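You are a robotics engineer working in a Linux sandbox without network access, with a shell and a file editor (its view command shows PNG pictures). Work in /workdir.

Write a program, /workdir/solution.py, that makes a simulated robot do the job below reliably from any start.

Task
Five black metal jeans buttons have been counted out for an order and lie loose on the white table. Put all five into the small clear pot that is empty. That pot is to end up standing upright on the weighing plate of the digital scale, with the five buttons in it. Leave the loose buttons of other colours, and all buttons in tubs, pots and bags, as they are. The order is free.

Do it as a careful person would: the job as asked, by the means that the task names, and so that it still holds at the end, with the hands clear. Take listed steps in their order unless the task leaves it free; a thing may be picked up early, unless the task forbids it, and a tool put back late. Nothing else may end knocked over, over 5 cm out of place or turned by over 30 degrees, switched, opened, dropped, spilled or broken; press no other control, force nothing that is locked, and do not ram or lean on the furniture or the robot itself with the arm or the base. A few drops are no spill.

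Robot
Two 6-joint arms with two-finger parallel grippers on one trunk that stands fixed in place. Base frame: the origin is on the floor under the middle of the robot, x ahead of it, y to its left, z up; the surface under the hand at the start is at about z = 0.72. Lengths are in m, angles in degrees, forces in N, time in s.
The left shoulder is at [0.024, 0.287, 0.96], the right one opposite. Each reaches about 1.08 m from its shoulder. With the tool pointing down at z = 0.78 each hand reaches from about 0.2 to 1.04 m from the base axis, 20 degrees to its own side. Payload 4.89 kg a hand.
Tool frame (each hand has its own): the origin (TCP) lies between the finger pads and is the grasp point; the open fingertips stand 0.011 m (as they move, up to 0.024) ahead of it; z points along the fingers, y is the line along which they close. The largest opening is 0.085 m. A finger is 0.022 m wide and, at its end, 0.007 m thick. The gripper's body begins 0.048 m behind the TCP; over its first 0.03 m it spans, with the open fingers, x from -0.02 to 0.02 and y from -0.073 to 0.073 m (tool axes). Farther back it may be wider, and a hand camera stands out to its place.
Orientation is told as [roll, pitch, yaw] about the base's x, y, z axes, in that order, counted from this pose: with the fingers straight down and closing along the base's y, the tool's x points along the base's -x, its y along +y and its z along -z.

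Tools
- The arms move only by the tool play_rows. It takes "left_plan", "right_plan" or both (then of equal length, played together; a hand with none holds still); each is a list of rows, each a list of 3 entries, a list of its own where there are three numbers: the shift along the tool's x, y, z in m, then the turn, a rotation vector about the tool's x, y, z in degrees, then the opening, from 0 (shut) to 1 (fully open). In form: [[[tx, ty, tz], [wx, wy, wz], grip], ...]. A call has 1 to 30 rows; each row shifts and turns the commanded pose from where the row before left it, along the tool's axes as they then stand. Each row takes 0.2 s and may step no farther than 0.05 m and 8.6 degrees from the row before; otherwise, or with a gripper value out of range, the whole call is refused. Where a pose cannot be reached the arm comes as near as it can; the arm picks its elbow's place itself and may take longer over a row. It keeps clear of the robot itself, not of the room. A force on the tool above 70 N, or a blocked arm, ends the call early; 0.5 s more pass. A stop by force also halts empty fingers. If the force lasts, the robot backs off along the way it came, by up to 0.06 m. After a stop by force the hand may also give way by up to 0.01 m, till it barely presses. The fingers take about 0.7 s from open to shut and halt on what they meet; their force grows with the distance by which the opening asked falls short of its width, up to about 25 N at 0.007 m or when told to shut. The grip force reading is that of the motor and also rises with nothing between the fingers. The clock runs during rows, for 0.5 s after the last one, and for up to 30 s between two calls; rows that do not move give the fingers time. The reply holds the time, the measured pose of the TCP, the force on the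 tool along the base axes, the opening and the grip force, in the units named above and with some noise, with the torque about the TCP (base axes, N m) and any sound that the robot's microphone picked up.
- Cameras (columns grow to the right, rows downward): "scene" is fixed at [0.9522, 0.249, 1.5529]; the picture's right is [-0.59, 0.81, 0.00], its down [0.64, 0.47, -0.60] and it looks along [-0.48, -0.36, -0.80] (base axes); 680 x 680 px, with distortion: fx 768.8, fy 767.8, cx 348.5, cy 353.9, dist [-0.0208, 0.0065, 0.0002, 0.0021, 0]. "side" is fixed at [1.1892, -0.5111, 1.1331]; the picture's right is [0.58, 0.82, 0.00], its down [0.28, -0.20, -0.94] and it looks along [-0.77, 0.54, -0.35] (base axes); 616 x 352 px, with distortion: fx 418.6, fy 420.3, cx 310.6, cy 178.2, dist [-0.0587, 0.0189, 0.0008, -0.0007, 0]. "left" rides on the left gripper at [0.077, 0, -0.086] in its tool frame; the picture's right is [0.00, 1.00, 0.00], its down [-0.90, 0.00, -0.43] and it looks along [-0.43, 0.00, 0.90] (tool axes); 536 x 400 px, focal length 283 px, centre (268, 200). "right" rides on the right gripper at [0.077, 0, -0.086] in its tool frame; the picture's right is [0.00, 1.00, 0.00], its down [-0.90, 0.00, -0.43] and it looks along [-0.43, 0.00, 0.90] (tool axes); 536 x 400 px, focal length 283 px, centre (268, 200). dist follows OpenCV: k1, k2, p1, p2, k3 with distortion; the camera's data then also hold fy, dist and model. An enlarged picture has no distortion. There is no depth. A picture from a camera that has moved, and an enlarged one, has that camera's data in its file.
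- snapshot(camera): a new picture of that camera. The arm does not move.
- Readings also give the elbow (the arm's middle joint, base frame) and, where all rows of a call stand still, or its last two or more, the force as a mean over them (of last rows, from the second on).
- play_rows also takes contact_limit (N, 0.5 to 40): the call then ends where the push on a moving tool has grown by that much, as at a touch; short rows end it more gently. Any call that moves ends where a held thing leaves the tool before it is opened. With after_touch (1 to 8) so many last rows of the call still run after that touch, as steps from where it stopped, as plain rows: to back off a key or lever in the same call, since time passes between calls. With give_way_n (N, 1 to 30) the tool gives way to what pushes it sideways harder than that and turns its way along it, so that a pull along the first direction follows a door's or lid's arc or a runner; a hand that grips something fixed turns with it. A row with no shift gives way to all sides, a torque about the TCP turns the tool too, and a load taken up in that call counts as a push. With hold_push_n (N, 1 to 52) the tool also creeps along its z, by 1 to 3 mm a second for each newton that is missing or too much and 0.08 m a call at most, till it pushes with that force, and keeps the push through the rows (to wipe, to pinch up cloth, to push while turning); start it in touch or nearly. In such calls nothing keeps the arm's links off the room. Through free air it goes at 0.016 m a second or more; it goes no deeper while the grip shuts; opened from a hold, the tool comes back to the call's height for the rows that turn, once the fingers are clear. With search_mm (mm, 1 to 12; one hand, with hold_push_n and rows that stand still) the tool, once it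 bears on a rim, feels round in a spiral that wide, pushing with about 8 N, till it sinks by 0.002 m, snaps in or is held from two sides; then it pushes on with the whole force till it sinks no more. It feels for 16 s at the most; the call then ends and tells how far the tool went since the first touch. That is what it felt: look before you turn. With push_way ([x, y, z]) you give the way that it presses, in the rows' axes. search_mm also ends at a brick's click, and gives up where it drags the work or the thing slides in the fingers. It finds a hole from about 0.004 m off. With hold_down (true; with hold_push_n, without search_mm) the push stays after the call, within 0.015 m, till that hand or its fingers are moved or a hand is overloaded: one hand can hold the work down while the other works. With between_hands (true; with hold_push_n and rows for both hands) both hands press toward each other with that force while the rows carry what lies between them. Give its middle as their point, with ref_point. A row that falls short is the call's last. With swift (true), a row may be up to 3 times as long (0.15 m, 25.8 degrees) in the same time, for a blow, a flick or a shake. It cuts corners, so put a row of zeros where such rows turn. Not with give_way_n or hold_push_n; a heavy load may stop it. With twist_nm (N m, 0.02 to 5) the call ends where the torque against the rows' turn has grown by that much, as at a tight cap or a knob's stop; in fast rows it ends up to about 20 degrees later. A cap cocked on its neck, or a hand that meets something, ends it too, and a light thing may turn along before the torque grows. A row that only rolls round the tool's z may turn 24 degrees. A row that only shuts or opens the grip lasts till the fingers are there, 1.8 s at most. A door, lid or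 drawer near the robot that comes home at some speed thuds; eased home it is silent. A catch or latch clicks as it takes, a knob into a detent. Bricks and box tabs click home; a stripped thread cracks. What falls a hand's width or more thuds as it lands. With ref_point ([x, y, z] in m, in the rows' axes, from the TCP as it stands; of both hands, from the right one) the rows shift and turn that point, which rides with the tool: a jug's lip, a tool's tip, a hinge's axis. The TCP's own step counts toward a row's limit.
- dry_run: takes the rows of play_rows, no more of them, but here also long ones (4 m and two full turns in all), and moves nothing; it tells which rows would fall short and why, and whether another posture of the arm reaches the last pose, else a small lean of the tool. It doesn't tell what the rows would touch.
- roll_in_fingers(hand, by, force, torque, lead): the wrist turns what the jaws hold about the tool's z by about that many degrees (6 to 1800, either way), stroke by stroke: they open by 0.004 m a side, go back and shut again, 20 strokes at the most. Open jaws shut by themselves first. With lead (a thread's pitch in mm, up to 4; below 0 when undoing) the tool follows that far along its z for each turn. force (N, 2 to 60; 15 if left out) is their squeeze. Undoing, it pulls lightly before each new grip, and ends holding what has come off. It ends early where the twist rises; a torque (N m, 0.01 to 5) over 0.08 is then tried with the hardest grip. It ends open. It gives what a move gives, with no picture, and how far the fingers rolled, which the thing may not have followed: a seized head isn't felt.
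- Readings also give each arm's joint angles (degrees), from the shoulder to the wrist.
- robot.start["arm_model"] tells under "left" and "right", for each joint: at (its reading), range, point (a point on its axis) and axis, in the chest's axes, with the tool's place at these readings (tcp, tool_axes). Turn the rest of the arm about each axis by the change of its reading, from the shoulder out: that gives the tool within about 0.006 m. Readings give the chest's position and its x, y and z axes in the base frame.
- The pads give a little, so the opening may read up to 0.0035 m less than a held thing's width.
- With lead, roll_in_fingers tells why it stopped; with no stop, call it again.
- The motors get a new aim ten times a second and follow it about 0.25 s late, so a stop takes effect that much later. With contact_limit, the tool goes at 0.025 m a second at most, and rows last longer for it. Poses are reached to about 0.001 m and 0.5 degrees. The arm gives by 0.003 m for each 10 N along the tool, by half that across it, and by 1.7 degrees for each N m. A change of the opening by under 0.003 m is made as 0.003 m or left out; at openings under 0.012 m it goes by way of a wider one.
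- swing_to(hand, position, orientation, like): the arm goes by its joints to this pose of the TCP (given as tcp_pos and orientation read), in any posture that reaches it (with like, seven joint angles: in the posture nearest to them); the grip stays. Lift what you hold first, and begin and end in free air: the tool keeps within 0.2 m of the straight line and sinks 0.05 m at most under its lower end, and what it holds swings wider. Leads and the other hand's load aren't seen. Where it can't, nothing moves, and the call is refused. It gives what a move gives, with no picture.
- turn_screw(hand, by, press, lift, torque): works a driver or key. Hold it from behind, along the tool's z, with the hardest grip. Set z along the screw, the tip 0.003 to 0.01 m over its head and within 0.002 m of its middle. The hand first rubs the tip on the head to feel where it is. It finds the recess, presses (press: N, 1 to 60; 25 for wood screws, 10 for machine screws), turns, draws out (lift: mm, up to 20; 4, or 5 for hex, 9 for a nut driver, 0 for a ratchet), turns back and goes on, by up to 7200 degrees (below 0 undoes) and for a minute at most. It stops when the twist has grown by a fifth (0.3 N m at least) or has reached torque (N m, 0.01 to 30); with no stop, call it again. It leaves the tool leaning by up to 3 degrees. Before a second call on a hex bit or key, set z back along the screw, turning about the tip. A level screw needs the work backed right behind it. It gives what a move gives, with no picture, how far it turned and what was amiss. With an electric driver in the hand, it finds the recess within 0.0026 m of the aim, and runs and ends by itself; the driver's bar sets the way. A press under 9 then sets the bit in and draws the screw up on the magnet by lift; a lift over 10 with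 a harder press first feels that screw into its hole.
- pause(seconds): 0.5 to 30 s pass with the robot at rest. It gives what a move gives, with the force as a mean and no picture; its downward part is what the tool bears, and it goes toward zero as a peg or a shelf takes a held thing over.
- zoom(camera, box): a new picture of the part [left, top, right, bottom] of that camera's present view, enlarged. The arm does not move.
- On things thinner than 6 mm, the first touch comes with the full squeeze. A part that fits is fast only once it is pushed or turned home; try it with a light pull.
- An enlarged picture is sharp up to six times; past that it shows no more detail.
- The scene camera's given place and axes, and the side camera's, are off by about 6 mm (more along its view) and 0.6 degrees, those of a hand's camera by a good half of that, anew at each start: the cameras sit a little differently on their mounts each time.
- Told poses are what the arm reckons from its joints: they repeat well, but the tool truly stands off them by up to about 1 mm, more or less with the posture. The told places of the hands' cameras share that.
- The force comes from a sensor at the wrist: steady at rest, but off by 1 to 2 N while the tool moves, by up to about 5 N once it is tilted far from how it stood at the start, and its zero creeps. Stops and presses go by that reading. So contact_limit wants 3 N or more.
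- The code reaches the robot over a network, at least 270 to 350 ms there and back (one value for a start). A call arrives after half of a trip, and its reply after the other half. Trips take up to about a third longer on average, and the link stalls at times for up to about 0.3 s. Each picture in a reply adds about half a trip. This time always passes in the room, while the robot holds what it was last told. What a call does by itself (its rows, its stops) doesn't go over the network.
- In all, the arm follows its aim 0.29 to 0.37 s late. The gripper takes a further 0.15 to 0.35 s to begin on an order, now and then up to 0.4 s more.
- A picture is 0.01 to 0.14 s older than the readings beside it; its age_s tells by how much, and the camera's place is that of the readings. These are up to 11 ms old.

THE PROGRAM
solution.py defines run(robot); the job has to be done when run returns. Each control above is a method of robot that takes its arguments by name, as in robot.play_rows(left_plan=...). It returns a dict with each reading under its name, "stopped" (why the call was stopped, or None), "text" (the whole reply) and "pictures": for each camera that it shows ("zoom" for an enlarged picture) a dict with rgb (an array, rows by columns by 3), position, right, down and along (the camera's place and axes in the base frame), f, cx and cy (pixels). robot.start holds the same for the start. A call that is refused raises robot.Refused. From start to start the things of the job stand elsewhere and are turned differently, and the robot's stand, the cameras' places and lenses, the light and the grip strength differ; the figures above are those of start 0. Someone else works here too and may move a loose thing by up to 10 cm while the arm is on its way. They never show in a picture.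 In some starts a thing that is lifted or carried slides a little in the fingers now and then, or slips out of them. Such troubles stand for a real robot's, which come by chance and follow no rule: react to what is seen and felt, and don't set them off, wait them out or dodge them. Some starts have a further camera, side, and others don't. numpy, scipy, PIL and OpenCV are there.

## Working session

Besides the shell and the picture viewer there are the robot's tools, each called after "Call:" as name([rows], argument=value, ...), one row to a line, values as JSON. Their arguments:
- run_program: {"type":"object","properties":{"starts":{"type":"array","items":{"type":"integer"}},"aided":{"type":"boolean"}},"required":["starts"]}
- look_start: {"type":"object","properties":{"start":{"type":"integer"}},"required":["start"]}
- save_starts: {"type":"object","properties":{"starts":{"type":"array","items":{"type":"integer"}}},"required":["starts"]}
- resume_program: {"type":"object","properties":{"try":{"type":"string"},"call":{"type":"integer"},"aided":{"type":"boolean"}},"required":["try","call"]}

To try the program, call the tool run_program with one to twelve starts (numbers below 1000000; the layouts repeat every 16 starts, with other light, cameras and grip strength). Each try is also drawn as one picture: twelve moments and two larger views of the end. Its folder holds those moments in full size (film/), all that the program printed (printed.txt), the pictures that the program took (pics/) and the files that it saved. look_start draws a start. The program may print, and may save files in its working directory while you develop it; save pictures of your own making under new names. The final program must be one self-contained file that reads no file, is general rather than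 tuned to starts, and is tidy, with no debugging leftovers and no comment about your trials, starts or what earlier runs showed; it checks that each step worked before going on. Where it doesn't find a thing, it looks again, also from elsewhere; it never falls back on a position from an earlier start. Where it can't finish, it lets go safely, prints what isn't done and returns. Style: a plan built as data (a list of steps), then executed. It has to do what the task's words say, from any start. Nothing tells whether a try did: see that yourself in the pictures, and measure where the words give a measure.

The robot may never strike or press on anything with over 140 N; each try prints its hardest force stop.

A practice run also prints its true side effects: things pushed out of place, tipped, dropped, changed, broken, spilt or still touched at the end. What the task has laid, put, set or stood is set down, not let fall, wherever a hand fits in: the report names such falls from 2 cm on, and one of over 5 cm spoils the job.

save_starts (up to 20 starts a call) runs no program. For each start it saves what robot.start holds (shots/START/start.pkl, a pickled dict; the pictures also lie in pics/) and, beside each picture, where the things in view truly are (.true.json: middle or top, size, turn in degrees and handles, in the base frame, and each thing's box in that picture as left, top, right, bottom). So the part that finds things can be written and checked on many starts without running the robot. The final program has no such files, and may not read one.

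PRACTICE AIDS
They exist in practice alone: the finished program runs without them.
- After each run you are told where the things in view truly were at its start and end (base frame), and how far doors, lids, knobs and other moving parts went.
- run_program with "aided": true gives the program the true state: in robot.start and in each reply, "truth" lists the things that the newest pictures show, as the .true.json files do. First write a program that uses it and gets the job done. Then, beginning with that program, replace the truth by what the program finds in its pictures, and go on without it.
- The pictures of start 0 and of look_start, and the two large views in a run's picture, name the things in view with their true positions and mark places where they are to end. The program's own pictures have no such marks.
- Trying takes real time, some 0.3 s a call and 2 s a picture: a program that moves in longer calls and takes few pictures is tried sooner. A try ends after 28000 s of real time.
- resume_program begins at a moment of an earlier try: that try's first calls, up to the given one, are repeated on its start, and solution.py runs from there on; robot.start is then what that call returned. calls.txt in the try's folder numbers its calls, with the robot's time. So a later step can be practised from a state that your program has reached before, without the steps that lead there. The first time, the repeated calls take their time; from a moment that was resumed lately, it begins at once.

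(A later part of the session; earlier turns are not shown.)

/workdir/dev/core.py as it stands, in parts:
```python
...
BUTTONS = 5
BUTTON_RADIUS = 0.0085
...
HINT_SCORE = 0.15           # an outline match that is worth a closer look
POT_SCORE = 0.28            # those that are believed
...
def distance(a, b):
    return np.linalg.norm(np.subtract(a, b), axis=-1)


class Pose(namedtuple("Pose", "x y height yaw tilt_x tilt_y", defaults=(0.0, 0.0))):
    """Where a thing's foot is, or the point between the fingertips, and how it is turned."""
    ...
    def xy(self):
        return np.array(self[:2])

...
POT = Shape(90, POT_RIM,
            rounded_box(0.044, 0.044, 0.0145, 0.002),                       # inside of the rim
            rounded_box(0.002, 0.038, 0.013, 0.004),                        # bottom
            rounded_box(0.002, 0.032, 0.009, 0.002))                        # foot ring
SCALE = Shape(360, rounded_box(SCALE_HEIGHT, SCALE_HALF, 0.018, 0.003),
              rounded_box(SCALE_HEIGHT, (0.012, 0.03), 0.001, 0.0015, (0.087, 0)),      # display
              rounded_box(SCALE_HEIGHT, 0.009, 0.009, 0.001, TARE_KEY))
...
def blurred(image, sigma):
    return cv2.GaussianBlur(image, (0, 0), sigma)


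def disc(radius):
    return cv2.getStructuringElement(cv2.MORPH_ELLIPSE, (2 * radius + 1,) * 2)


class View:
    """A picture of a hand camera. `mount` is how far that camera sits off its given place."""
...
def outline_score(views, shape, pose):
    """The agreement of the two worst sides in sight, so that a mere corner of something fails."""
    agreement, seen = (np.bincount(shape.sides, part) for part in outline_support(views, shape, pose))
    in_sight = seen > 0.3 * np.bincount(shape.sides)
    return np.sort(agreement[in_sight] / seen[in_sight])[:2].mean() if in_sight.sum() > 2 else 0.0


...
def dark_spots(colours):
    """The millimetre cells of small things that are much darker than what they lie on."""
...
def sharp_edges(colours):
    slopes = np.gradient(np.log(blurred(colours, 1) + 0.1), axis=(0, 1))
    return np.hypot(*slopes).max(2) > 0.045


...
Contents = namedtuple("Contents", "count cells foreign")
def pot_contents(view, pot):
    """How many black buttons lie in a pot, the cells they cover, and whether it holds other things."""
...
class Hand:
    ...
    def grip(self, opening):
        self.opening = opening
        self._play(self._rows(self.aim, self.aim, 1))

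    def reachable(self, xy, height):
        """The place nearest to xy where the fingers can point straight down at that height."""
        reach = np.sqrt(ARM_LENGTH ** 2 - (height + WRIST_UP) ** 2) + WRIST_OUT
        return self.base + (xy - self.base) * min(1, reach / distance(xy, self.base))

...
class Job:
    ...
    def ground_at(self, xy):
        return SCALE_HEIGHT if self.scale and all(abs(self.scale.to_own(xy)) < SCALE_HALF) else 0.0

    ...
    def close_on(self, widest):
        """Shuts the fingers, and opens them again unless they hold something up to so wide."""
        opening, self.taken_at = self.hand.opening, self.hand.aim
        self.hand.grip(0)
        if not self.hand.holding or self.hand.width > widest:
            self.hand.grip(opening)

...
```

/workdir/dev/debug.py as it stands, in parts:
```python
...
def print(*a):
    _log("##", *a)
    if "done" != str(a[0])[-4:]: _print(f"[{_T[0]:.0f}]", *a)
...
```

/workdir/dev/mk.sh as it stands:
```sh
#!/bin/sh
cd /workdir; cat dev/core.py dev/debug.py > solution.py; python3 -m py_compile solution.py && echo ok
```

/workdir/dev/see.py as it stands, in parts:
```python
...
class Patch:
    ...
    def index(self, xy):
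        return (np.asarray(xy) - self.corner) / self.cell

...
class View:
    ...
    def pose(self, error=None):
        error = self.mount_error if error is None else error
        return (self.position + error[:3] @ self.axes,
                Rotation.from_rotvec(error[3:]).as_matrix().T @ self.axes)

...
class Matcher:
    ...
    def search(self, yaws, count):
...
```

```bash
cd /workdir; cat > dev/ed.py <<'E'
class Ed:
    def __init__(s,p='dev/core.py'): s.p=p; s.s=open(p).read()
    def rep(s,a,b):
        assert a in s.s,a
        s.s=s.s.replace(a,b)
    def between(s,a,b,new):
        i=s.s.index(a); j=s.s.index(b,i); s.s=s.s[:i]+new+s.s[j:]
    def save(s): open(s.p,'w').write(s.s)
E
python3 - <<'E'
import sys; sys.path.insert(0,'dev')
from ed import Ed
e=Ed()
e.rep("STEM_GRIP = 0.0042 ","STEM_GRIP = 0.0048 ")
e.rep('''RIM_CLEARANCE = 0.004       #''','''STEM_OPENINGS = (0.0078, 0.0037)    # nearly there, then a light hold: a hard shut can eject a stem
RIM_CLEARANCE = 0.0035      #''')
e.rep("return self.opening == 0 and self.width > 0.002","return self.opening < 0.005 and self.width > self.opening + 0.0012")
e.rep('''        for _ in range(3):
            began = self.aim.height
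''','''        for _ in range(3):
            began, held = self.aim.height, self.holding
''')
e.rep('''            if self.aim.height < goal.height + 0.002 or self.aim.height > began - 0.002:
                break
            if self.opening == 0 and not self.holding:
                break
''','''            if not goal.height + 0.002 < self.aim.height < began - 0.002 or held != self.holding:
                break
''')
e.between("    def close_on(","    def put_back",'''    def close_on(self, widest, openings):
        """Closes the fingers, and opens them again unless they hold something up to so wide."""
        before, self.taken_at = self.hand.opening, self.hand.aim
        for opening in openings:
            self.hand.grip(opening)
        if not self.hand.holding or self.hand.width > widest:
            self.hand.grip(before)

''')
e.rep("self.close_on(2 * BUTTON_RADIUS + 0.003)","self.close_on(2 * BUTTON_RADIUS + 0.003, STEM_OPENINGS)")
e.rep("self.close_on(0.009)","self.close_on(0.009, WALL_OPENINGS)")
e.rep("RIM_CLEARANCE = 0.0035","WALL_OPENINGS = (0.008, 0.0)\nRIM_CLEARANCE = 0.0035")
e.rep('"""The agreement of the two worst sides in sight, so that a mere corner of something fails."""','"""The agreement of the sides in sight but for the best two, so that a mere corner fails."""')
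e.rep("seen[in_sight])[:2].mean()","seen[in_sight])[:-2].mean()")
e.between("def dark_spots","def is_black",'''def dark_spots(value):
    """The millimetre cells of small things that are much darker than what they lie on."""
    ground = cv2.morphologyEx(blurred(value, 1), cv2.MORPH_CLOSE, np.ones((41, 41), np.uint8))
    dark = value < 0.55 * np.minimum(ground, 1.1)
    gaps = ndimage.label(~dark)[0]
    return dark | (np.bincount(gaps.ravel())[gaps] < 60)


''')
e.rep("dark, busy = dark_spots(colours), sharp_edges(colours)","dark, busy = dark_spots(colours.max(2)), sharp_edges(colours)")
e.rep("dark = dark_spots(colours) & seen","dark = dark_spots(colours.max(2)) & seen")
e.rep('''    other = (dark | (np.ptp(colours, axis=2) > 0.15)) & seen & (from_middle < 0.03)
    return Contents(count, patch.xy[black], count == 0 and other.sum() > 200)''','''    rest = seen & (from_middle < 0.032) & (cv2.dilate(np.uint8(black), disc(2)) == 0)
    bare = (colours.min(2) > 0.5) & (np.ptp(colours, axis=2) < 0.15)
    foreign = (rest & dark_spots(colours.min(2))).sum() > 320 or (rest & bare).sum() <= 0.35 * rest.sum()
    return Contents(count, patch.xy[black], foreign or count > BUTTONS)''')
e.rep('''"""How many black buttons lie in a pot, the cells they cover, and whether it holds other things."""''','''"""How many black buttons lie in a pot, the cells they cover, and whether other things show in it."""''')
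e.rep('''    def heading(self, xy):''','''    def can_reach(self, xy):
        return np.allclose(xy, self.reachable(xy, 0))

    def heading(self, xy):''')
e.rep("np.allclose(xy, self.hand.reachable(xy, 0))","self.hand.can_reach(xy)")
e.rep('''                     if score > HINT_SCORE and not any(pot_contents(view, pose).foreign for view in views)]''','''                     if score > HINT_SCORE and (self.hand.can_reach(pose.xy) or self.ground_at(pose.xy))
                     and not any(pot_contents(view, pose).foreign for view in views)]''')
e.save()
E
cat > dev/t6.py <<'E'
import pickle,sys,glob,re,ast
sys.path.insert(0,'dev')
from core import *
import core
def load(d):
    L=open(d+'/debug.txt').read().splitlines(); P=pickle.load(open(d+'/pics.pkl','rb'))
    m=np.array(ast.literal_eval([l for l in L if 'camera_mount' in l][-1].split('->')[1].strip()))
    return L,[View(p,m) for p in P]
def P_(s): return Pose(*map(float,s.split()))
if __name__=='__main__':
  for d in sorted(glob.glob(sys.argv[1])):
    L,V=load(d); print(d)
    out=[];far=[]
    for l in L:
        m=re.search(r'pot_contents \[V(\d+) P\(([^)]*)\)\]  -> C\((\d+),(\d+),(\w+)',l)
        if m:
            p=P_(m[2]); c=pot_contents(V[int(m[1])],p)
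            if (c.count,str(c.foreign))!=(int(m[3]),m[5]): far.append(f"V{m[1]}({p.x:.2f},{p.y:.2f}):{m[3]}{m[5][0]}>{c.count}{str(c.foreign)[0]}")
            elif c.count and not c.foreign: out.append(len(c.cells)//c.count)
    print('  cells',out); print('  changed',*far)
    sc=[]
    for l in L:
        m=re.search(r'search_outline \[\[V(\d+)\] (POT|SCALE) .*?-> \[\[([-\d.]+) P\(([^)]*)\)',l)
        if m and float(m[3])>.2: sc.append(f"{m[2][0]}{float(m[3]):.2f}>{outline_score([V[int(m[1])]],getattr(core,m[2]),P_(m[4])):.2f}")
    print('  ',*sc)
E
OMP_NUM_THREADS=1 python3 dev/t6.py 'runs/008_*'
```

```text
runs/008_start2
  cells [210, 209, 207, 205, 209, 210]
  changed V0(0.32,0.21):0F>0T V0(0.75,0.31):0F>0T V1(0.75,0.31):0F>0T V0(0.33,0.20):0F>0T V0(0.74,0.29):0F>0T V1(0.74,0.29):0F>0T
   S0.79>0.79 P0.58>0.58 P0.58>0.53 P0.45>0.45 P0.53>0.52 P0.60>0.60 P0.59>0.56 P0.58>0.58 P0.61>0.61 P0.56>0.56 P0.54>0.54 P0.56>0.57 P0.59>0.58 P0.59>0.59 S0.79>0.79 P0.53>0.54 S0.64>0.64 P0.46>0.46 S0.78>0.78
runs/008_start3
  cells [113, 219, 218, 219, 196, 179, 217, 220, 207, 207, 204, 209, 204, 212, 214]
  changed V0(0.33,0.24):0F>0T V0(0.75,0.36):1F>0F V0(0.34,0.22):0F>0T
   S0.71>0.71 P0.61>0.61 P0.25>0.05 P0.53>0.49 P0.62>0.62 P0.58>0.55 P0.56>0.57 P0.61>0.61 P0.57>0.57 P0.22>-0.01 P0.51>0.51 P0.52>0.52 P0.60>0.60 P0.63>0.63 P0.59>0.59 P0.56>0.56 S0.75>0.75 P0.52>0.52 S0.55>0.54 P0.50>0.50 S0.73>0.73
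runs/008_start4
  cells [217, 216, 217, 216, 216, 216]
  changed V0(0.32,0.21):0F>0T V0(0.33,0.20):0F>0T
   S0.86>0.86 P0.71>0.71 P0.67>0.66 P0.71>0.71 P0.20>-0.12 P0.69>0.68 P0.70>0.70 P0.52>0.52 P0.70>0.70 P0.68>0.68 P0.70>0.70 P0.69>0.69 P0.73>0.72 P0.70>0.70 S0.85>0.86 P0.66>0.66 S0.66>0.67 P0.64>0.63 S0.86>0.86
runs/008_start5
  cells [211, 215, 215, 215, 215, 215]
  changed V2(0.50,-0.19):0F>0T V0(0.29,0.15):0F>0T V0(0.71,0.28):0F>0T V1(0.71,0.28):0F>0T V2(0.71,0.28):1F>1T V0(0.96,0.08):0F>0T V2(0.50,-0.18):0F>0T V0(0.31,0.14):0F>0T
   S0.85>0.85 P0.61>0.61 P0.59>0.57 P0.66>0.63 P0.66>0.66 P0.62>0.58 P0.62>0.62 P0.67>0.66 P0.64>0.64 P0.65>0.65 P0.63>0.63 P0.69>0.67 P0.61>0.61 S0.85>0.85 P0.65>0.65 S0.62>0.62 P0.58>0.58 S0.86>0.86
runs/008_start6
  cells [212, 213, 190, 175, 217, 215, 189, 206, 174, 213, 214, 214, 216]
  changed V0(0.32,0.21):0F>0T V0(0.75,0.31):0F>0T V1(0.75,0.31):0F>0T V2(0.75,0.31):1F>1T V0(0.33,0.20):0F>0T V0(0.74,0.30):0F>0T V1(0.74,0.30):0F>0T V2(0.74,0.30):1F>1T
   S0.87>0.87 P0.85>0.85 P0.75>0.72 P0.83>0.83 P0.71>0.70 P0.83>0.83 P0.29>0.07 P0.65>0.65 P0.62>0.62 P0.81>0.81 P0.27>0.05 P0.75>0.75 P0.81>0.81 P0.30>0.30 P0.66>0.66 P0.63>0.63 P0.80>0.80 P0.74>0.74 P0.81>0.81 P0.79>0.79 P0.83>0.83 S0.88>0.88 P0.64>0.63 S0.66>0.66 P0.75>0.75 S0.87>0.87
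runs/008_start7
  cells [210, 210, 214, 212, 214, 222]
  changed V0(0.79,0.36):0T>0F V0(0.38,0.24):0F>0T V0(0.79,0.33):0T>0F V0(0.39,0.22):0F>0T
   S0.69>0.69 P0.83>0.83 P0.86>0.86 P0.71>0.69 P0.82>0.82 P0.77>0.77 P0.68>0.67 P0.82>0.82 P0.74>0.74 P0.79>0.79 P0.70>0.70 P0.78>0.78 P0.75>0.75 P0.77>0.77 S0.69>0.69 P0.66>0.66 S0.66>0.66 P0.64>0.65 S0.68>0.68
runs/008_start8
  cells [217, 218, 215, 216, 216, 214, 214]
  changed V0(0.29,0.24):0F>0T V1(0.29,0.24):0T>0F V0(0.30,0.22):0F>0T V1(0.30,0.22):0T>0F
   S0.87>0.87 P0.83>0.83 P0.78>0.67 P0.73>0.70 P0.83>0.83 P0.83>0.82 P0.65>0.64 P0.81>0.80 P0.77>0.77 P0.80>0.80 P0.71>0.71 P0.78>0.78 P0.77>0.77 P0.80>0.72 P0.54>0.54 P0.79>0.79 S0.87>0.87 P0.71>0.71 S0.59>0.58 P0.71>0.71 S0.86>0.86
runs/008_start9
  cells [223, 222, 221, 218, 220, 228]
  changed V0(0.38,0.20):0F>0T V0(0.88,0.32):4F>4T V0(0.39,0.18):0F>0T
   S0.83>0.83 P0.54>0.54 P0.57>0.50 P0.58>0.58 P0.50>0.50 P0.55>0.53 P0.54>0.54 P0.49>0.49 P0.50>0.51 P0.51>0.51 P0.53>0.53 P0.26>0.03 P0.64>0.62 P0.56>0.56 S0.80>0.80 P0.52>0.52 S0.62>0.62 P0.49>0.49 S0.81>0.81
```

```bash
cd /workdir; python3 - <<'E'
import sys; sys.path.insert(0,'dev')
from ed import Ed
e=Ed()
e.rep('''    foreign = (rest & dark_spots(colours.min(2))).sum() > 320 or (rest & bare).sum() <= 0.35 * rest.sum()
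    return Contents(count, patch.xy[black], foreign or count > BUTTONS)''','''    other = max(dark_spots(colours.min(2))[rest].sum(), rest.sum() - 3 * bare[rest].sum())
    return Contents(count, patch.xy[black], other > 320 or count > BUTTONS)''')
e.rep('''        if score > POT_SCORE and distance(pot.xy, self.pot.xy) > 0.01 and distance(pot.xy, first) < 0.11:
''','''        if (score > POT_SCORE and distance(pot.xy, self.pot.xy) > 0.01 and distance(pot.xy, first) < 0.11
                and not pot_contents(close, pot).foreign):
''')
e.save()
E
dev/mk.sh
```

```text
ok
```

Call:
run_program(starts=[10,11,12,13,14,15,17,19])

```text
start 10: the program ran to its end; ended at 200 s after 109 calls; force stops 0; side effects: none; picture: runs/015_start10/film.png
truly, at the start (base frame, m): 17 mm jeans button middle [0.679, -0.023, 0.724], turned -3.0 degrees; weighing pot middle [0.576, -0.134, 0.742], turned 69.0 degrees; 17 mm jeans button middle [0.632, -0.031, 0.724], turned 176.0 degrees; 17 mm jeans button middle [0.484, -0.053, 0.724], turned -70.0 degrees; 17 mm jeans button middle [0.515, 0.106, 0.724], turned -114.0 degrees; 17 mm jeans button middle [0.523, 0.009, 0.724], turned 139.0 degrees; digital scale pan top [0.847, 0.002, 0.738], turned 86.0 degrees; big tub lid middle [0.538, 0.24, 0.725], turned 90.0 degrees; folded cloth middle [0.588, -0.338, 0.722], its own corners [[0.712, -0.456, 0.721], [0.712, -0.213, 0.721], [0.646, -0.212, 0.722], [0.637, -0.464, 0.721]], 61% lying open; small parcel middle [0.69, 0.12, 0.737], turned 94.0 degrees; 17 mm jeans button middle [0.73, -0.369, 0.73], turned 29.0 degrees; 14 mm shank button middle [0.725, -0.387, 0.73], turned -75.0 degrees; 14 mm shank button middle [0.736, -0.356, 0.727], turned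 -129.0 degrees; 17 mm bronze jeans button middle [0.737, -0.411, 0.739], turned -36.0 degrees; big button tub middle [0.786, -0.38, 0.764], turned 89.0 degrees; 20 mm copper jeans button middle [0.742, -0.387, 0.733], turned -21.0 degrees
truly, at the end (base frame, m): 17 mm jeans button middle [0.873, 0.013, 0.745], turned -64.0 degrees; weighing pot middle [0.848, 0.002, 0.76], turned -4.0 degrees; 17 mm jeans button middle [0.827, -0.009, 0.745], turned 117.0 degrees; 17 mm jeans button middle [0.828, 0.014, 0.745], turned -141.0 degrees; 17 mm jeans button middle [0.847, -0.009, 0.745], turned 154.0 degrees; 17 mm jeans button middle [0.868, -0.009, 0.745], turned 56.0 degrees; digital scale pan top [0.847, 0.002, 0.738], turned 86.0 degrees; folded cloth middle [0.588, -0.338, 0.722], its own corners [[0.712, -0.456, 0.721], [0.712, -0.213, 0.721], [0.646, -0.212, 0.722], [0.637, -0.464, 0.721]], 61% lying open; big tub lid middle [0.538, 0.24, 0.725], turned 90.0 degrees; packing slip middle [0.67, 0.345, 0.72], its own corners [[0.707, 0.293, 0.72], [0.707, 0.397, 0.72], [0.633, 0.397, 0.72], [0.633, 0.293, 0.72]], 100% lying open; 14 mm shank button middle [0.727, -0.451, 0.743], turned -45.0 degrees; 17 mm jeans button middle [0.729, -0.441, 0.737], turned 156.0 degrees; marker cap middle [0.665, 0.26, 0.73], turned 80.0 degrees; 17 mm bronze jeans button middle [0.737, -0.411, 0.739], turned -36.0 degrees; 14 mm shank button middle [0.736, -0.425, 0.738], turned -57.0 degrees; 14 mm shank button middle [0.725, -0.387, 0.73], turned -75.0 degrees
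truly, parts that move: digital scale tare button slides from 0 (shut) to 2 (open) mm: -0 at the start, -0 to -0 on the way, -0 at the end
[200] The job is done.

start 11: the program ran to its end; ended at 206 s after 109 calls; force stops 0; side effects: none; picture: runs/015_start11/film.png
truly, at the start (base frame, m): 17 mm jeans button middle [0.483, 0.004, 0.724], turned 21.0 degrees; weighing pot middle [0.519, -0.17, 0.742], turned -76.0 degrees; 17 mm jeans button middle [0.469, 0.039, 0.724], turned 142.0 degrees; 17 mm jeans button middle [0.661, -0.053, 0.724], turned 17.0 degrees; 17 mm jeans button middle [0.52, -0.066, 0.724], turned -136.0 degrees; 17 mm jeans button middle [0.576, -0.012, 0.724], turned -145.0 degrees; digital scale pan top [0.847, -0.049, 0.738], turned 86.0 degrees; big button tub middle [0.786, -0.431, 0.764], turned 88.0 degrees; 17 mm bronze jeans button middle [0.736, -0.462, 0.739], turned -36.0 degrees; 20 mm copper jeans button middle [0.742, -0.437, 0.733], turned -21.0 degrees; 14 mm shank button middle [0.748, -0.47, 0.741], turned -63.0 degrees; 14 mm shank button middle [0.74, -0.449, 0.735], turned 100.0 degrees; 14 mm shank button middle [0.735, -0.475, 0.738], turned -57.0 degrees; 17 mm jeans button middle [0.767, -0.454, 0.741], turned 157.0 degrees; 14 mm shank button middle [0.725, -0.437, 0.73], turned -76.0 degrees; 17 mm jeans button middle [0.757, -0.445, 0.737], turned -38.0 degrees
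truly, at the end (base frame, m): 17 mm jeans button middle [0.871, -0.062, 0.745], turned 56.0 degrees; weighing pot middle [0.848, -0.049, 0.76], turned -94.0 degrees; 17 mm jeans button middle [0.846, -0.061, 0.745], turned 114.0 degrees; 17 mm jeans button middle [0.872, -0.04, 0.745], turned -3.0 degrees; 17 mm jeans button middle [0.826, -0.059, 0.745], turned -154.0 degrees; 17 mm jeans button middle [0.827, -0.037, 0.745], turned -163.0 degrees; digital scale pan top [0.847, -0.049, 0.738], turned 86.0 degrees; folded cloth middle [0.587, -0.388, 0.722], its own corners [[0.712, -0.506, 0.721], [0.712, -0.263, 0.721], [0.646, -0.262, 0.722], [0.636, -0.514, 0.721]], 61% lying open; packing slip middle [0.67, 0.295, 0.72], its own corners [[0.707, 0.243, 0.72], [0.707, 0.347, 0.72], [0.633, 0.347, 0.72], [0.633, 0.243, 0.72]], 100% lying open; big tub lid middle [0.538, 0.19, 0.725], turned 90.0 degrees; 14 mm shank button middle [0.725, -0.437, 0.73], turned -76.0 degrees; 14 mm shank button middle [0.727, -0.501, 0.743], turned -45.0 degrees; 17 mm bronze jeans button middle [0.736, -0.462, 0.739], turned -36.0 degrees; 14 mm shank button middle [0.724, -0.501, 0.737], turned -104.0 degrees; 17 mm jeans button middle [0.729, -0.491, 0.737], turned 156.0 degrees; 17 mm jeans button middle [0.73, -0.42, 0.73], turned 29.0 degrees
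truly, parts that move: digital scale tare button slides from 0 (shut) to 2 (open) mm: -0 at the start, -0 to -0 on the way, -0 at the end
[206] The job is done.

start 12: the program ran to its end; ended at 201 s after 109 calls; force stops 0; side effects: none; picture: runs/015_start12/film.png
truly, at the start (base frame, m): 17 mm jeans button middle [0.523, -0.106, 0.724], turned 164.0 degrees; weighing pot middle [0.723, -0.099, 0.742], turned -168.0 degrees; 17 mm jeans button middle [0.676, 0.1, 0.724], turned 30.0 degrees; 17 mm jeans button middle [0.617, 0.04, 0.724], turned -46.0 degrees; 17 mm jeans button middle [0.528, 0.067, 0.724], turned 99.0 degrees; 17 mm jeans button middle [0.642, -0.085, 0.724], turned -118.0 degrees; digital scale pan top [0.897, 0.001, 0.738], turned 86.0 degrees; marker cap middle [0.715, 0.26, 0.73], turned 80.0 degrees; marker pen middle [0.764, 0.253, 0.729], turned 80.0 degrees; big tub lid middle [0.588, 0.24, 0.725], turned 90.0 degrees; packing slip middle [0.72, 0.345, 0.72], its own corners [[0.757, 0.293, 0.72], [0.757, 0.397, 0.72], [0.683, 0.397, 0.72], [0.683, 0.293, 0.72]], 100% lying open; small parcel middle [0.74, 0.12, 0.737], turned 94.0 degrees; 20 mm bronze jeans button middle [0.837, 0.186, 0.727], turned -98.0 degrees; sorting pot middle [0.855, 0.175, 0.742], turned 84.0 degrees; 20 mm bronze jeans button middle [0.837, 0.164, 0.727], turned -150.0 degrees; 20 mm bronze jeans button middle [0.855, 0.175, 0.727], turned 104.0 degrees
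truly, at the end (base frame, m): 17 mm jeans button middle [0.921, -0.008, 0.745], turned 150.0 degrees; weighing pot middle [0.898, 0.003, 0.76], turned 177.0 degrees; 17 mm jeans button middle [0.921, 0.014, 0.745], turned -61.0 degrees; 17 mm jeans button middle [0.878, 0.016, 0.745], turned -63.0 degrees; 17 mm jeans button middle [0.896, -0.007, 0.745], turned 84.0 degrees; 17 mm jeans button middle [0.876, -0.006, 0.745], turned -122.0 degrees; digital scale pan top [0.897, 0.001, 0.738], turned 86.0 degrees; folded cloth middle [0.637, -0.338, 0.722], its own corners [[0.762, -0.456, 0.721], [0.762, -0.213, 0.721], [0.696, -0.212, 0.722], [0.686, -0.464, 0.721]], 61% lying open; big tub lid middle [0.588, 0.24, 0.725], turned 90.0 degrees; pot lid middle [0.355, 0.22, 0.725], turned 90.0 degrees; packing slip middle [0.72, 0.345, 0.72], its own corners [[0.757, 0.293, 0.72], [0.757, 0.397, 0.72], [0.683, 0.397, 0.72], [0.683, 0.293, 0.72]], 100% lying open; marker cap middle [0.715, 0.26, 0.73], turned 80.0 degrees; 17 mm bronze jeans button middle [0.786, -0.412, 0.739], turned -36.0 degrees; 14 mm shank button middle [0.775, -0.387, 0.73], turned -76.0 degrees; folded cloth middle [0.638, -0.66, 0.721], its own corners [[0.539, -0.841, 0.721], [0.549, -0.488, 0.721], [0.554, -0.494, 0.722], [0.545, -0.838, 0.722]], 54% lying open; 17 mm jeans button middle [0.781, -0.463, 0.737], turned -53.0 degrees
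truly, parts that move: digital scale tare button slides from 0 (shut) to 2 (open) mm: -0 at the start, -0 to -0 on the way, -0 at the end
[201] The job is done.

start 13: the program ran to its end; ended at 215 s after 114 calls; force stops 0; side effects: none; picture: runs/015_start13/film.png
truly, at the start (base frame, m): 17 mm jeans button middle [0.578, 0.015, 0.724], turned -150.0 degrees; weighing pot middle [0.585, -0.111, 0.742], turned 91.0 degrees; 17 mm jeans button middle [0.505, -0.109, 0.724], turned -112.0 degrees; 17 mm jeans button middle [0.509, -0.222, 0.724], turned 9.0 degrees; 17 mm jeans button middle [0.545, -0.221, 0.724], turned 135.0 degrees; 17 mm jeans button middle [0.487, 0.013, 0.724], turned 45.0 degrees; digital scale pan top [0.847, -0.049, 0.738], turned 86.0 degrees; folded cloth middle [0.587, -0.388, 0.722], its own corners [[0.712, -0.506, 0.721], [0.712, -0.263, 0.721], [0.646, -0.262, 0.722], [0.636, -0.514, 0.721]], 61% lying open; marker cap middle [0.665, 0.21, 0.73], turned 80.0 degrees; marker pen middle [0.714, 0.203, 0.729], turned 80.0 degrees; packing slip middle [0.67, 0.295, 0.72], its own corners [[0.707, 0.243, 0.72], [0.707, 0.347, 0.72], [0.633, 0.347, 0.72], [0.633, 0.243, 0.72]], 100% lying open; 14 mm shank button middle [0.727, -0.501, 0.743], turned -45.0 degrees; 17 mm bronze jeans button middle [0.736, -0.462, 0.739], turned -36.0 degrees; 14 mm shank button middle [0.725, -0.437, 0.73], turned -76.0 degrees; 14 mm shank button middle [0.735, -0.475, 0.738], turned -57.0 degrees; 17 mm jeans button middle [0.729, -0.491, 0.737], turned 156.0 degrees
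truly, at the end (base frame, m): 17 mm jeans button middle [0.87, -0.039, 0.745], turned -150.0 degrees; weighing pot middle [0.848, -0.048, 0.76], turned 86.0 degrees; 17 mm jeans button middle [0.826, -0.058, 0.745], turned -122.0 degrees; 17 mm jeans button middle [0.869, -0.061, 0.745], turned 56.0 degrees; 17 mm jeans button middle [0.827, -0.037, 0.745], turned 116.0 degrees; 17 mm jeans button middle [0.846, -0.059, 0.745], turned 57.0 degrees; digital scale pan top [0.847, -0.049, 0.738], turned 86.0 degrees; folded cloth middle [0.587, -0.388, 0.722], its own corners [[0.712, -0.506, 0.721], [0.712, -0.263, 0.721], [0.646, -0.262, 0.722], [0.636, -0.514, 0.721]], 61% lying open; packing slip middle [0.67, 0.295, 0.72], its own corners [[0.707, 0.243, 0.72], [0.707, 0.347, 0.72], [0.633, 0.347, 0.72], [0.633, 0.243, 0.72]], 100% lying open; big tub lid middle [0.538, 0.19, 0.725], turned 90.0 degrees; 14 mm shank button middle [0.727, -0.501, 0.743], turned -45.0 degrees; 14 mm shank button middle [0.725, -0.437, 0.73], turned -76.0 degrees; 17 mm bronze jeans button middle [0.736, -0.462, 0.739], turned -36.0 degrees; 14 mm shank button middle [0.724, -0.501, 0.737], turned -104.0 degrees; 17 mm jeans button middle [0.729, -0.491, 0.737], turned 156.0 degrees; 17 mm jeans button middle [0.73, -0.42, 0.73], turned 29.0 degrees
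truly, parts that move: digital scale tare button slides from 0 (shut) to 2 (open) mm: -0 at the start, -0 to -0 on the way, -0 at the end
[45] put button 1 into the pot: the pot is not where it was seen
[215] The job is done.

start 14: the program ran to its end; ended at 225 s after 124 calls; force stops 0; side effects: none; picture: runs/015_start14/film.png
truly, at the start (base frame, m): 17 mm jeans button middle [0.474, -0.102, 0.724], turned -121.0 degrees; weighing pot middle [0.664, -0.125, 0.742], turned 5.0 degrees; 17 mm jeans button middle [0.53, -0.13, 0.724], turned 93.0 degrees; 17 mm jeans button middle [0.55, 0.078, 0.724], turned -155.0 degrees; 17 mm jeans button middle [0.531, -0.166, 0.724], turned 165.0 degrees; 17 mm jeans button middle [0.673, 0.038, 0.724], turned 169.0 degrees; digital scale pan top [0.847, 0.001, 0.738], turned 86.0 degrees; small parcel middle [0.69, 0.12, 0.737], turned 94.0 degrees; big tub lid middle [0.538, 0.24, 0.725], turned 90.0 degrees; folded cloth middle [0.587, -0.338, 0.722], its own corners [[0.712, -0.456, 0.721], [0.712, -0.213, 0.721], [0.646, -0.212, 0.722], [0.636, -0.464, 0.721]], 61% lying open; marker cap middle [0.665, 0.26, 0.73], turned 80.0 degrees; 17 mm bronze jeans button middle [0.736, -0.412, 0.739], turned -36.0 degrees; 14 mm shank button middle [0.727, -0.451, 0.743], turned -45.0 degrees; 14 mm shank button middle [0.725, -0.387, 0.73], turned -76.0 degrees; 14 mm shank button middle [0.735, -0.425, 0.738], turned -57.0 degrees; 17 mm jeans button middle [0.73, -0.37, 0.73], turned 29.0 degrees
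truly, at the end (base frame, m): 17 mm jeans button middle [0.871, -0.01, 0.745], turned -125.0 degrees; weighing pot middle [0.848, 0.001, 0.76], turned -4.0 degrees; 17 mm jeans button middle [0.827, -0.007, 0.745], turned -5.0 degrees; 17 mm jeans button middle [0.873, 0.011, 0.745], turned -166.0 degrees; 17 mm jeans button middle [0.828, 0.014, 0.745], turned 157.0 degrees; 17 mm jeans button middle [0.848, 0.013, 0.745], turned -125.0 degrees; digital scale pan top [0.847, 0.001, 0.738], turned 86.0 degrees; folded cloth middle [0.587, -0.338, 0.722], its own corners [[0.712, -0.456, 0.721], [0.712, -0.213, 0.721], [0.646, -0.212, 0.722], [0.636, -0.464, 0.721]], 61% lying open; big tub lid middle [0.538, 0.24, 0.725], turned 90.0 degrees; packing slip middle [0.67, 0.345, 0.72], its own corners [[0.707, 0.293, 0.72], [0.707, 0.397, 0.72], [0.633, 0.397, 0.72], [0.633, 0.293, 0.72]], 100% lying open; 14 mm shank button middle [0.727, -0.451, 0.743], turned -45.0 degrees; 14 mm shank button middle [0.724, -0.451, 0.737], turned -104.0 degrees; 17 mm jeans button middle [0.729, -0.441, 0.737], turned 156.0 degrees; marker cap middle [0.665, 0.26, 0.73], turned 80.0 degrees; 17 mm bronze jeans button middle [0.736, -0.412, 0.739], turned -36.0 degrees; 14 mm shank button middle [0.735, -0.425, 0.738], turned -57.0 degrees
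truly, parts that move: digital scale tare button slides from 0 (shut) to 2 (open) mm: -0 at the start, -0 to -0 on the way, -0 at the end
[95] pick up button 3: what the hand held has slipped out
[225] The job is done.

start 15: the program ran to its end; ended at 206 s after 109 calls; force stops 0; side effects: none; picture: runs/015_start15/film.png
truly, at the start (base frame, m): 17 mm jeans button middle [0.596, 0.104, 0.724], turned 90.0 degrees; weighing pot middle [0.666, -0.125, 0.742], turned -39.0 degrees; 17 mm jeans button middle [0.719, 0.026, 0.724], turned 41.0 degrees; 17 mm jeans button middle [0.549, -0.132, 0.724], turned 171.0 degrees; 17 mm jeans button middle [0.542, -0.082, 0.724], turned -10.0 degrees; 17 mm jeans button middle [0.579, 0.019, 0.724], turned -178.0 degrees; digital scale pan top [0.847, 0.002, 0.738], turned 86.0 degrees; folded cloth middle [0.588, -0.338, 0.722], its own corners [[0.712, -0.456, 0.721], [0.712, -0.213, 0.721], [0.646, -0.212, 0.722], [0.637, -0.464, 0.721]], 61% lying open; 17 mm jeans button middle [0.73, -0.369, 0.73], turned 29.0 degrees; 14 mm shank button middle [0.725, -0.387, 0.73], turned -75.0 degrees; 14 mm shank button middle [0.736, -0.356, 0.727], turned -129.0 degrees; 20 mm copper jeans button middle [0.742, -0.387, 0.733], turned -21.0 degrees; 17 mm bronze jeans button middle [0.737, -0.411, 0.739], turned -36.0 degrees; 14 mm shank button middle [0.735, -0.386, 0.728], turned 173.0 degrees; 14 mm shank button middle [0.738, -0.373, 0.726], turned 162.0 degrees; 14 mm shank button middle [0.74, -0.399, 0.735], turned 100.0 degrees
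truly, at the end (base frame, m): 17 mm jeans button middle [0.847, -0.009, 0.745], turned -4.0 degrees; weighing pot middle [0.848, 0.002, 0.76], turned -94.0 degrees; 17 mm jeans button middle [0.87, -0.008, 0.745], turned 55.0 degrees; 17 mm jeans button middle [0.825, -0.008, 0.745], turned 117.0 degrees; 17 mm jeans button middle [0.827, 0.014, 0.745], turned -65.0 degrees; 17 mm jeans button middle [0.872, 0.013, 0.745], turned 117.0 degrees; digital scale pan top [0.847, 0.002, 0.738], turned 86.0 degrees; folded cloth middle [0.588, -0.338, 0.722], its own corners [[0.712, -0.456, 0.721], [0.712, -0.213, 0.721], [0.646, -0.212, 0.722], [0.637, -0.464, 0.721]], 61% lying open; big tub lid middle [0.538, 0.24, 0.725], turned 90.0 degrees; packing slip middle [0.67, 0.345, 0.72], its own corners [[0.707, 0.293, 0.72], [0.707, 0.397, 0.72], [0.633, 0.397, 0.72], [0.633, 0.293, 0.72]], 100% lying open; 14 mm shank button middle [0.727, -0.451, 0.743], turned -45.0 degrees; 14 mm shank button middle [0.724, -0.451, 0.737], turned -104.0 degrees; 17 mm jeans button middle [0.729, -0.441, 0.737], turned 156.0 degrees; marker cap middle [0.665, 0.26, 0.73], turned 80.0 degrees; 17 mm bronze jeans button middle [0.737, -0.411, 0.739], turned -36.0 degrees; 14 mm shank button middle [0.736, -0.425, 0.738], turned -57.0 degrees
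truly, parts that move: digital scale tare button slides from 0 (shut) to 2 (open) mm: -0 at the start, -0 to -0 on the way, -0 at the end
[206] The job is done.

start 17: the program ran to its end; ended at 202 s after 109 calls; force stops 0; side effects: none; picture: runs/015_start17/film.png
truly, at the start (base frame, m): 17 mm jeans button middle [0.423, -0.137, 0.724], turned -103.0 degrees; weighing pot middle [0.54, -0.067, 0.742], turned 3.0 degrees; 17 mm jeans button middle [0.562, 0.064, 0.724], turned 66.0 degrees; 17 mm jeans button middle [0.414, -0.041, 0.724], turned -57.0 degrees; 17 mm jeans button middle [0.565, 0.015, 0.724], turned 108.0 degrees; 17 mm jeans button middle [0.625, 0.014, 0.724], turned 131.0 degrees; digital scale pan top [0.797, 0.002, 0.738], turned 86.0 degrees; marker cap middle [0.615, 0.26, 0.73], turned 80.0 degrees; marker pen middle [0.664, 0.253, 0.729], turned 80.0 degrees; packing slip middle [0.62, 0.345, 0.72], its own corners [[0.657, 0.293, 0.72], [0.657, 0.397, 0.72], [0.583, 0.397, 0.72], [0.583, 0.293, 0.72]], 100% lying open; big button tub middle [0.736, -0.38, 0.764], turned 89.0 degrees; sorting pot middle [0.755, 0.175, 0.742], turned 84.0 degrees; 17 mm bronze jeans button middle [0.687, -0.411, 0.739], turned -36.0 degrees; small parcel middle [0.64, 0.12, 0.737], turned 94.0 degrees; 20 mm bronze jeans button middle [0.737, 0.186, 0.727], turned -98.0 degrees; 14 mm shank button middle [0.699, -0.419, 0.741], turned -63.0 degrees
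truly, at the end (base frame, m): 17 mm jeans button middle [0.795, -0.01, 0.745], turned -126.0 degrees; weighing pot middle [0.797, 0.001, 0.76], turned -4.0 degrees; 17 mm jeans button middle [0.821, 0.01, 0.745], turned 57.0 degrees; 17 mm jeans button middle [0.819, -0.012, 0.745], turned -64.0 degrees; 17 mm jeans button middle [0.775, -0.009, 0.745], turned 31.0 degrees; 17 mm jeans button middle [0.777, 0.014, 0.745], turned 150.0 degrees; digital scale pan top [0.797, 0.002, 0.738], turned 86.0 degrees; folded cloth middle [0.538, -0.338, 0.722], its own corners [[0.662, -0.456, 0.721], [0.662, -0.213, 0.721], [0.596, -0.212, 0.722], [0.587, -0.464, 0.721]], 61% lying open; packing slip middle [0.62, 0.345, 0.72], its own corners [[0.657, 0.293, 0.72], [0.657, 0.397, 0.72], [0.583, 0.397, 0.72], [0.583, 0.293, 0.72]], 100% lying open; 14 mm shank button middle [0.677, -0.451, 0.743], turned -45.0 degrees; big tub lid middle [0.488, 0.24, 0.725], turned 90.0 degrees; 14 mm shank button middle [0.674, -0.451, 0.737], turned -104.0 degrees; 17 mm jeans button middle [0.679, -0.441, 0.737], turned 156.0 degrees; 17 mm bronze jeans button middle [0.687, -0.411, 0.739], turned -36.0 degrees; 14 mm shank button middle [0.686, -0.425, 0.738], turned -57.0 degrees; 17 mm jeans button middle [0.691, -0.437, 0.742], turned 170.0 degrees
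truly, parts that move: digital scale tare button slides from 0 (shut) to 2 (open) mm: -0 at the start, -0 to -0 on the way, -0 at the end
[202] The job is done.

start 19: the program ran to its end; ended at 201 s after 109 calls; force stops 0; side effects: none; picture: runs/015_start19/film.png
truly, at the start (base frame, m): 17 mm jeans button middle [0.531, -0.139, 0.724], turned 24.0 degrees; weighing pot middle [0.657, -0.051, 0.742], turned 106.0 degrees; 17 mm jeans button middle [0.589, 0.14, 0.724], turned -29.0 degrees; 17 mm jeans button middle [0.52, 0.032, 0.724], turned -141.0 degrees; 17 mm jeans button middle [0.552, 0.093, 0.724], turned -32.0 degrees; 17 mm jeans button middle [0.47, -0.049, 0.724], turned -24.0 degrees; digital scale pan top [0.847, 0.051, 0.738], turned 86.0 degrees; marker cap middle [0.665, 0.31, 0.73], turned 80.0 degrees; marker pen middle [0.714, 0.303, 0.729], turned 80.0 degrees; packing slip middle [0.67, 0.395, 0.72], its own corners [[0.707, 0.343, 0.72], [0.707, 0.447, 0.72], [0.633, 0.447, 0.72], [0.633, 0.343, 0.72]], 100% lying open; small parcel middle [0.69, 0.17, 0.737], turned 94.0 degrees; big tub lid middle [0.538, 0.29, 0.725], turned 90.0 degrees; sorting pot middle [0.805, 0.225, 0.742], turned 84.0 degrees; 20 mm bronze jeans button middle [0.787, 0.236, 0.727], turned -98.0 degrees; 20 mm bronze jeans button middle [0.787, 0.214, 0.727], turned -150.0 degrees; 20 mm bronze jeans button middle [0.805, 0.225, 0.727], turned 104.0 degrees
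truly, at the end (base frame, m): 17 mm jeans button middle [0.824, 0.044, 0.745], turned -65.0 degrees; weighing pot middle [0.846, 0.053, 0.76], turned 86.0 degrees; 17 mm jeans button middle [0.859, 0.063, 0.745], turned -65.0 degrees; 17 mm jeans button middle [0.825, 0.066, 0.745], turned -162.0 degrees; 17 mm jeans button middle [0.869, 0.041, 0.745], turned -64.0 degrees; 17 mm jeans button middle [0.876, 0.056, 0.745], turned -22.0 degrees; digital scale pan top [0.847, 0.051, 0.738], turned 86.0 degrees; big tub lid middle [0.538, 0.29, 0.725], turned 90.0 degrees; folded cloth middle [0.587, -0.288, 0.722], its own corners [[0.712, -0.406, 0.721], [0.712, -0.163, 0.721], [0.646, -0.162, 0.722], [0.636, -0.414, 0.721]], 61% lying open; packing slip middle [0.67, 0.395, 0.72], its own corners [[0.707, 0.343, 0.72], [0.707, 0.447, 0.72], [0.633, 0.447, 0.72], [0.633, 0.343, 0.72]], 100% lying open; marker cap middle [0.665, 0.31, 0.73], turned 80.0 degrees; 14 mm shank button middle [0.727, -0.401, 0.743], turned -45.0 degrees; folded cloth middle [0.588, -0.61, 0.721], its own corners [[0.489, -0.791, 0.721], [0.499, -0.438, 0.721], [0.504, -0.444, 0.722], [0.495, -0.788, 0.722]], 54% lying open; pot lid middle [0.305, 0.27, 0.725], turned 90.0 degrees; 17 mm jeans button middle [0.729, -0.391, 0.737], turned 156.0 degrees; 17 mm jeans button middle [0.731, -0.413, 0.737], turned -53.0 degrees
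truly, parts that move: digital scale tare button slides from 0 (shut) to 2 (open) mm: -0 at the start, -0 to -0 on the way, -0 at the end
[201] The job is done.
```

```bash
cd /workdir; cat > dev/show.sh <<'E'
#!/bin/sh
awk -v a=$2 -v b=$3 '{t=substr($0,2,6)+0; if(t>=a&&t<=b)print}' /workdir/runs/$1/debug.txt | grep -v "${4:-pot_contents}" | sed "s/{'contact_limit': 4.0}/CL/; s/(right hand): //; s/; the commanded.*//; s/the force on the tool changed by as much as was asked/touch/; s/ 0.0 0.0)/)/g" | cut -c1-220
E
chmod +x dev/show.sh; grep -n "left the tool" runs/015_*/debug.txt | cut -c1-220; grep "lower \[.*0.0030\]" -B1 runs/015_start19/debug.txt | grep play | cut -c1-200; for d in runs/015_*; do echo $d $(grep "play r 1 .*/0.0037" $d/debug.txt | sed 's/.*got P([^ ]* [^ ]* \([^ ]*\) .* w \([0-9.]*\).*F \[[^,]*,[^,]*, \([^]]*\)\].*/\1:\2:\3/'); done; dev/show.sh 015_start19 125 172 'picture\|search\|fit_free'
```

```text
runs/015_start14/debug.txt:120:[  95.1]   play r 3  to P(0.6734 0.0383 0.0533 -84.8 0.1 0.0) got P(0.6734 0.0386 0.0530 -84.7 0.2 -0.1) w 0.0041/0.0037 F [-0.2, 0.0, -0.3] stopped in row 3 (right hand): the held thing le
[  45.6]   play r 13 {'contact_limit': 4.0} to P(0.6392 -0.0669 0.0048 16.0 0.0 0.0) got P(0.6393 -0.0671 0.0062 16.0 0.1 0.2) w 0.0060/0.0037 F [0.1, -0.6, 0.1] stopped in row 13 (right hand): the fo
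[  73.2]   play r 13 {'contact_limit': 4.0} to P(0.6329 -0.0457 0.0048 15.9 0.0 0.0) got P(0.6325 -0.0462 0.0069 15.6 0.0 0.2) w 0.0064/0.0037 F [0.7, -0.2, 0.2] stopped in row 13 (right hand): the fo
[ 105.5]   play r 13 {'contact_limit': 4.0} to P(0.6815 -0.0549 0.0048 16.0 0.0 0.0) got P(0.6820 -0.0541 0.0063 16.0 0.2 -0.1) w 0.0060/0.0037 F [0.5, 0.1, 0.5] stopped in row 13 (right hand): the fo
[ 133.2]   play r 13 {'contact_limit': 4.0} to P(0.6755 -0.0336 0.0048 16.2 0.0 0.0) got P(0.6758 -0.0341 0.0065 16.1 0.2 -0.1) w 0.0064/0.0037 F [-0.4, 0.1, 3.0] 
[ 161.3]   play r 13 {'contact_limit': 4.0} to P(0.6640 -0.0371 0.0048 16.0 0.0 0.0) got P(0.6645 -0.0371 0.0069 16.1 -0.1 -0.0) w 0.0060/0.0037 F [0.3, 0.3, 0.2] stopped in row 13 (right hand): the f
runs/015_start10 0.0039:0.0055:0.1 0.0037:0.0064:-0.1 0.0038:0.0055:-0.3 0.0034:0.0059:-0.4 0.0038:0.0064:-0.5
runs/015_start11 0.0049:0.0062:-0.2 0.0039:0.0066:-0.3 0.0049:0.0055:-0.3 0.0045:0.0059:-0.3 0.0042:0.0059:-0.5
runs/015_start12 0.0041:0.0060:-0.2 0.0041:0.0057:0.0 0.0034:0.0068:-0.2 0.0037:0.0060:-0.4 0.0038:0.0068:-0.5
runs/015_start13 0.0043:0.0057:-0.2 0.0727:0.0057:-0.8 0.0044:0.0057:-0.4 0.0041:0.0061:0.4 0.0045:0.0063:0.7 0.0045:0.0057:0.2
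runs/015_start14 0.0043:0.0057:-0.1 0.0042:0.0065:-0.4 0.0037:0.0059:-0.4 0.0045:0.0057:-0.4 0.0040:0.0065:-0.5 0.0039:0.0059:0.4
runs/015_start15 0.0039:0.0059:-0.1 0.0041:0.0059:-0.1 0.0043:0.0059:0.0 0.0039:0.0059:-0.1 0.0045:0.0056:-0.1
runs/015_start17 0.0037:0.0067:-0.3 0.0040:0.0067:-0.2 0.0039:0.0055:-0.8 0.0044:0.0055:-0.3 0.0040:0.0061:-0.5
runs/015_start19 0.0044:0.0060:-0.6 0.0042:0.0064:-0.8 0.0042:0.0060:-0.8 0.0045:0.0064:-0.2 0.0044:0.0060:-0.1
[ 125.0]   play r 1  to P(0.4696 -0.0487 0.0044 16.3 -0.1 0.0) got P(0.4697 -0.0488 0.0045 16.5 -0.1 0.1) w 0.0064/0.0037 F [0.1, -0.1, -0.2] 
[ 126.6]   play r 3  to P(0.4696 -0.0487 0.0533 16.4 -0.1 0.0) got P(0.4696 -0.0487 0.0526 16.5 -0.1 -0.0) w 0.0064/0.0037 F [0.0, -0.6, -0.8] 
[ 126.6] ## pick up button 4: done
[ 126.6] free_spot [ 16.2093]  -> [0.6755, -0.0336]
[ 129.0]   play r 7  to P(0.6755 -0.0336 0.0533 16.2) got P(0.6757 -0.0339 0.0534 16.1 0.2 0.1) w 0.0064/0.0037 F [0.1, 0.0, -0.5] 
[ 129.0] is_still_there [V19 POT P(0.6575 -0.0503 0.0000 16.2)]  -> True
[ 129.0] confirm_pot []  -> None
[ 133.2]   play r 13 CL to P(0.6755 -0.0336 0.0048 16.2) got P(0.6758 -0.0341 0.0065 16.1 0.2 -0.1) w 0.0064/0.0037 F [-0.4, 0.1, 3.0] 
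[ 133.2] lower [ P(0.6755 -0.0336 0.0078 16.2) 0.0030]  -> False
[ 134.9]   play r 1  to P(0.6756 -0.0338 0.0065 16.2 0.1 -0.1) got P(0.6757 -0.0340 0.0044 16.1 0.2 -0.1) w 0.0144/0.0140 F [0.6, 0.2, -0.9] 
[ 136.5]   play r 3  to P(0.6756 -0.0339 0.0730 16.1 0.2 -0.1) got P(0.6750 -0.0334 0.0735 16.1 0.0 -0.1) w 0.0144/0.0140 F [0.4, -0.2, -1.0] 
[ 138.3]   play r 1  to P(0.6941 -0.0397 0.1100 16.2) got P(0.6941 -0.0397 0.1104 16.1 -0.1 -0.0) w 0.0240/0.0240 F [0.2, 0.0, -1.2] 
[ 138.3] pot_contents [V20 P(0.6574 -0.0504 0.0000 16.0)]  -> C(4,866,False)
[ 138.3] inspect_pot [ [0.6575, -0.0503] 16.2093 4]  -> P(0.6574 -0.0504 0.0000 16.0)
[ 138.3] ## put button 4 into the pot: done
[ 141.1]   play r 5  to P(0.6466 0.1574 0.1200 16.0) got P(0.6463 0.1577 0.1197 16.1 -0.3 -0.1) w 0.0240/0.0240 F [0.5, 0.1, -0.5] 
[ 141.1] buttons_in [ V21 ]  -> [[0.5885, 0.1404]]
[ 141.1] best_grip [ V21 [0.5885, 0.1404]]  -> [16.0612 0]
[ 143.2]   play r 2  to P(0.5885 0.1404 0.0570 16.1) got P(0.5885 0.1401 0.0575 16.1 -0.1 -0.1) w 0.0240/0.0240 F [0.2, -0.1, -0.7] 
[ 143.2] buttons_in [ V22 ]  -> [[0.5884, 0.14]]
[ 143.2] hover_over_button [ [0.5881, 0.1406]]  -> P(0.5885 0.1402 0.0000 16.1)
[ 148.1]   play r 16 CL to P(0.5885 0.1402 -0.0040 16.1) got P(0.5885 0.1405 -0.0008 16.1 -0.1 -0.0) w 0.0240/0.0240 F [0.6, -0.4, 0.3] stopped in row 16 touch
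[ 148.1] lower [ P(0.5885 0.1402 0.0000 16.1) 0.0040]  -> True
[ 149.3]   play r 1  to P(0.5885 0.1402 0.0040 16.1) got P(0.5885 0.1407 0.0041 16.1 -0.1 -0.0) w 0.0240/0.0240 F [0.3, 0.1, -0.7] 
[ 150.9]   play r 1  to P(0.5885 0.1404 0.0040 16.1 -0.0 -0.0) got P(0.5886 0.1407 0.0041 16.1 -0.1 -0.0) w 0.0084/0.0078 F [0.5, -0.1, -0.7] 
[ 152.9]   play r 1  to P(0.5885 0.1405 0.0041 16.1 -0.1 -0.0) got P(0.5886 0.1408 0.0044 16.1 -0.1 -0.0) w 0.0060/0.0037 F [0.4, -0.3, -0.1] 
[ 154.5]   play r 3  to P(0.5886 0.1406 0.0533 16.1 -0.1 -0.0) got P(0.5880 0.1404 0.0531 16.1 -0.1 -0.0) w 0.0060/0.0037 F [0.5, -0.2, -0.8] 
[ 154.5] ## pick up button 5: done
[ 154.5] free_spot [ 16.0353]  -> [0.664, -0.0371]
[ 156.9]   play r 7  to P(0.6640 -0.0371 0.0533 16.0) got P(0.6641 -0.0374 0.0526 16.1 0.0 -0.1) w 0.0060/0.0037 F [0.5, 0.0, -1.1] 
[ 156.9] is_still_there [V23 POT P(0.6574 -0.0504 0.0000 16.0)]  -> True
[ 156.9] confirm_pot []  -> None
[ 161.3]   play r 13 CL to P(0.6640 -0.0371 0.0048 16.0) got P(0.6645 -0.0371 0.0069 16.1 -0.1 -0.0) w 0.0060/0.0037 F [0.3, 0.3, 0.2] stopped in row 13 touch
[ 161.3] lower [ P(0.6640 -0.0371 0.0078 16.0) 0.0030]  -> True
[ 162.7]   play r 1  to P(0.6642 -0.0371 0.0069 16.1 -0.0 -0.0) got P(0.6645 -0.0371 0.0069 16.1 -0.1 -0.0) w 0.0140/0.0140 F [0.3, -0.1, -0.1] 
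[ 164.3]   play r 3  to P(0.6643 -0.0371 0.0730 16.1 -0.1 -0.0) got P(0.6644 -0.0377 0.0730 16.1 -0.1 -0.1) w 0.0140/0.0140 F [0.1, 0.0, -0.8] 
[ 165.7]   play r 2  to P(0.6941 -0.0398 0.1100 16.0) got P(0.6943 -0.0401 0.1099 16.1 0.2 0.3) w 0.0240/0.0240 F [0.8, -0.1, -0.7] 
[ 165.7] pot_contents [V24 P(0.6575 -0.0503 0.0000 16.1)]  -> C(5,1081,False)
[ 165.7] inspect_pot [ [0.6574, -0.0504] 16.0353 5]  -> P(0.6575 -0.0503 0.0000 16.1)
[ 165.7] ## put button 5 into the pot: done
[ 169.8]   play r 10  to P(0.8204 0.0377 0.1900 90.3) got P(0.8204 0.0371 0.1896 90.2 0.2 0.1) w 0.0852/0.0850 F [0.6, -0.2, -0.6] 
[ 169.8] inspect_scale [ [0.8641, 0.0507]]  -> P(0.8637 0.0509 0.0000 356.1)
```

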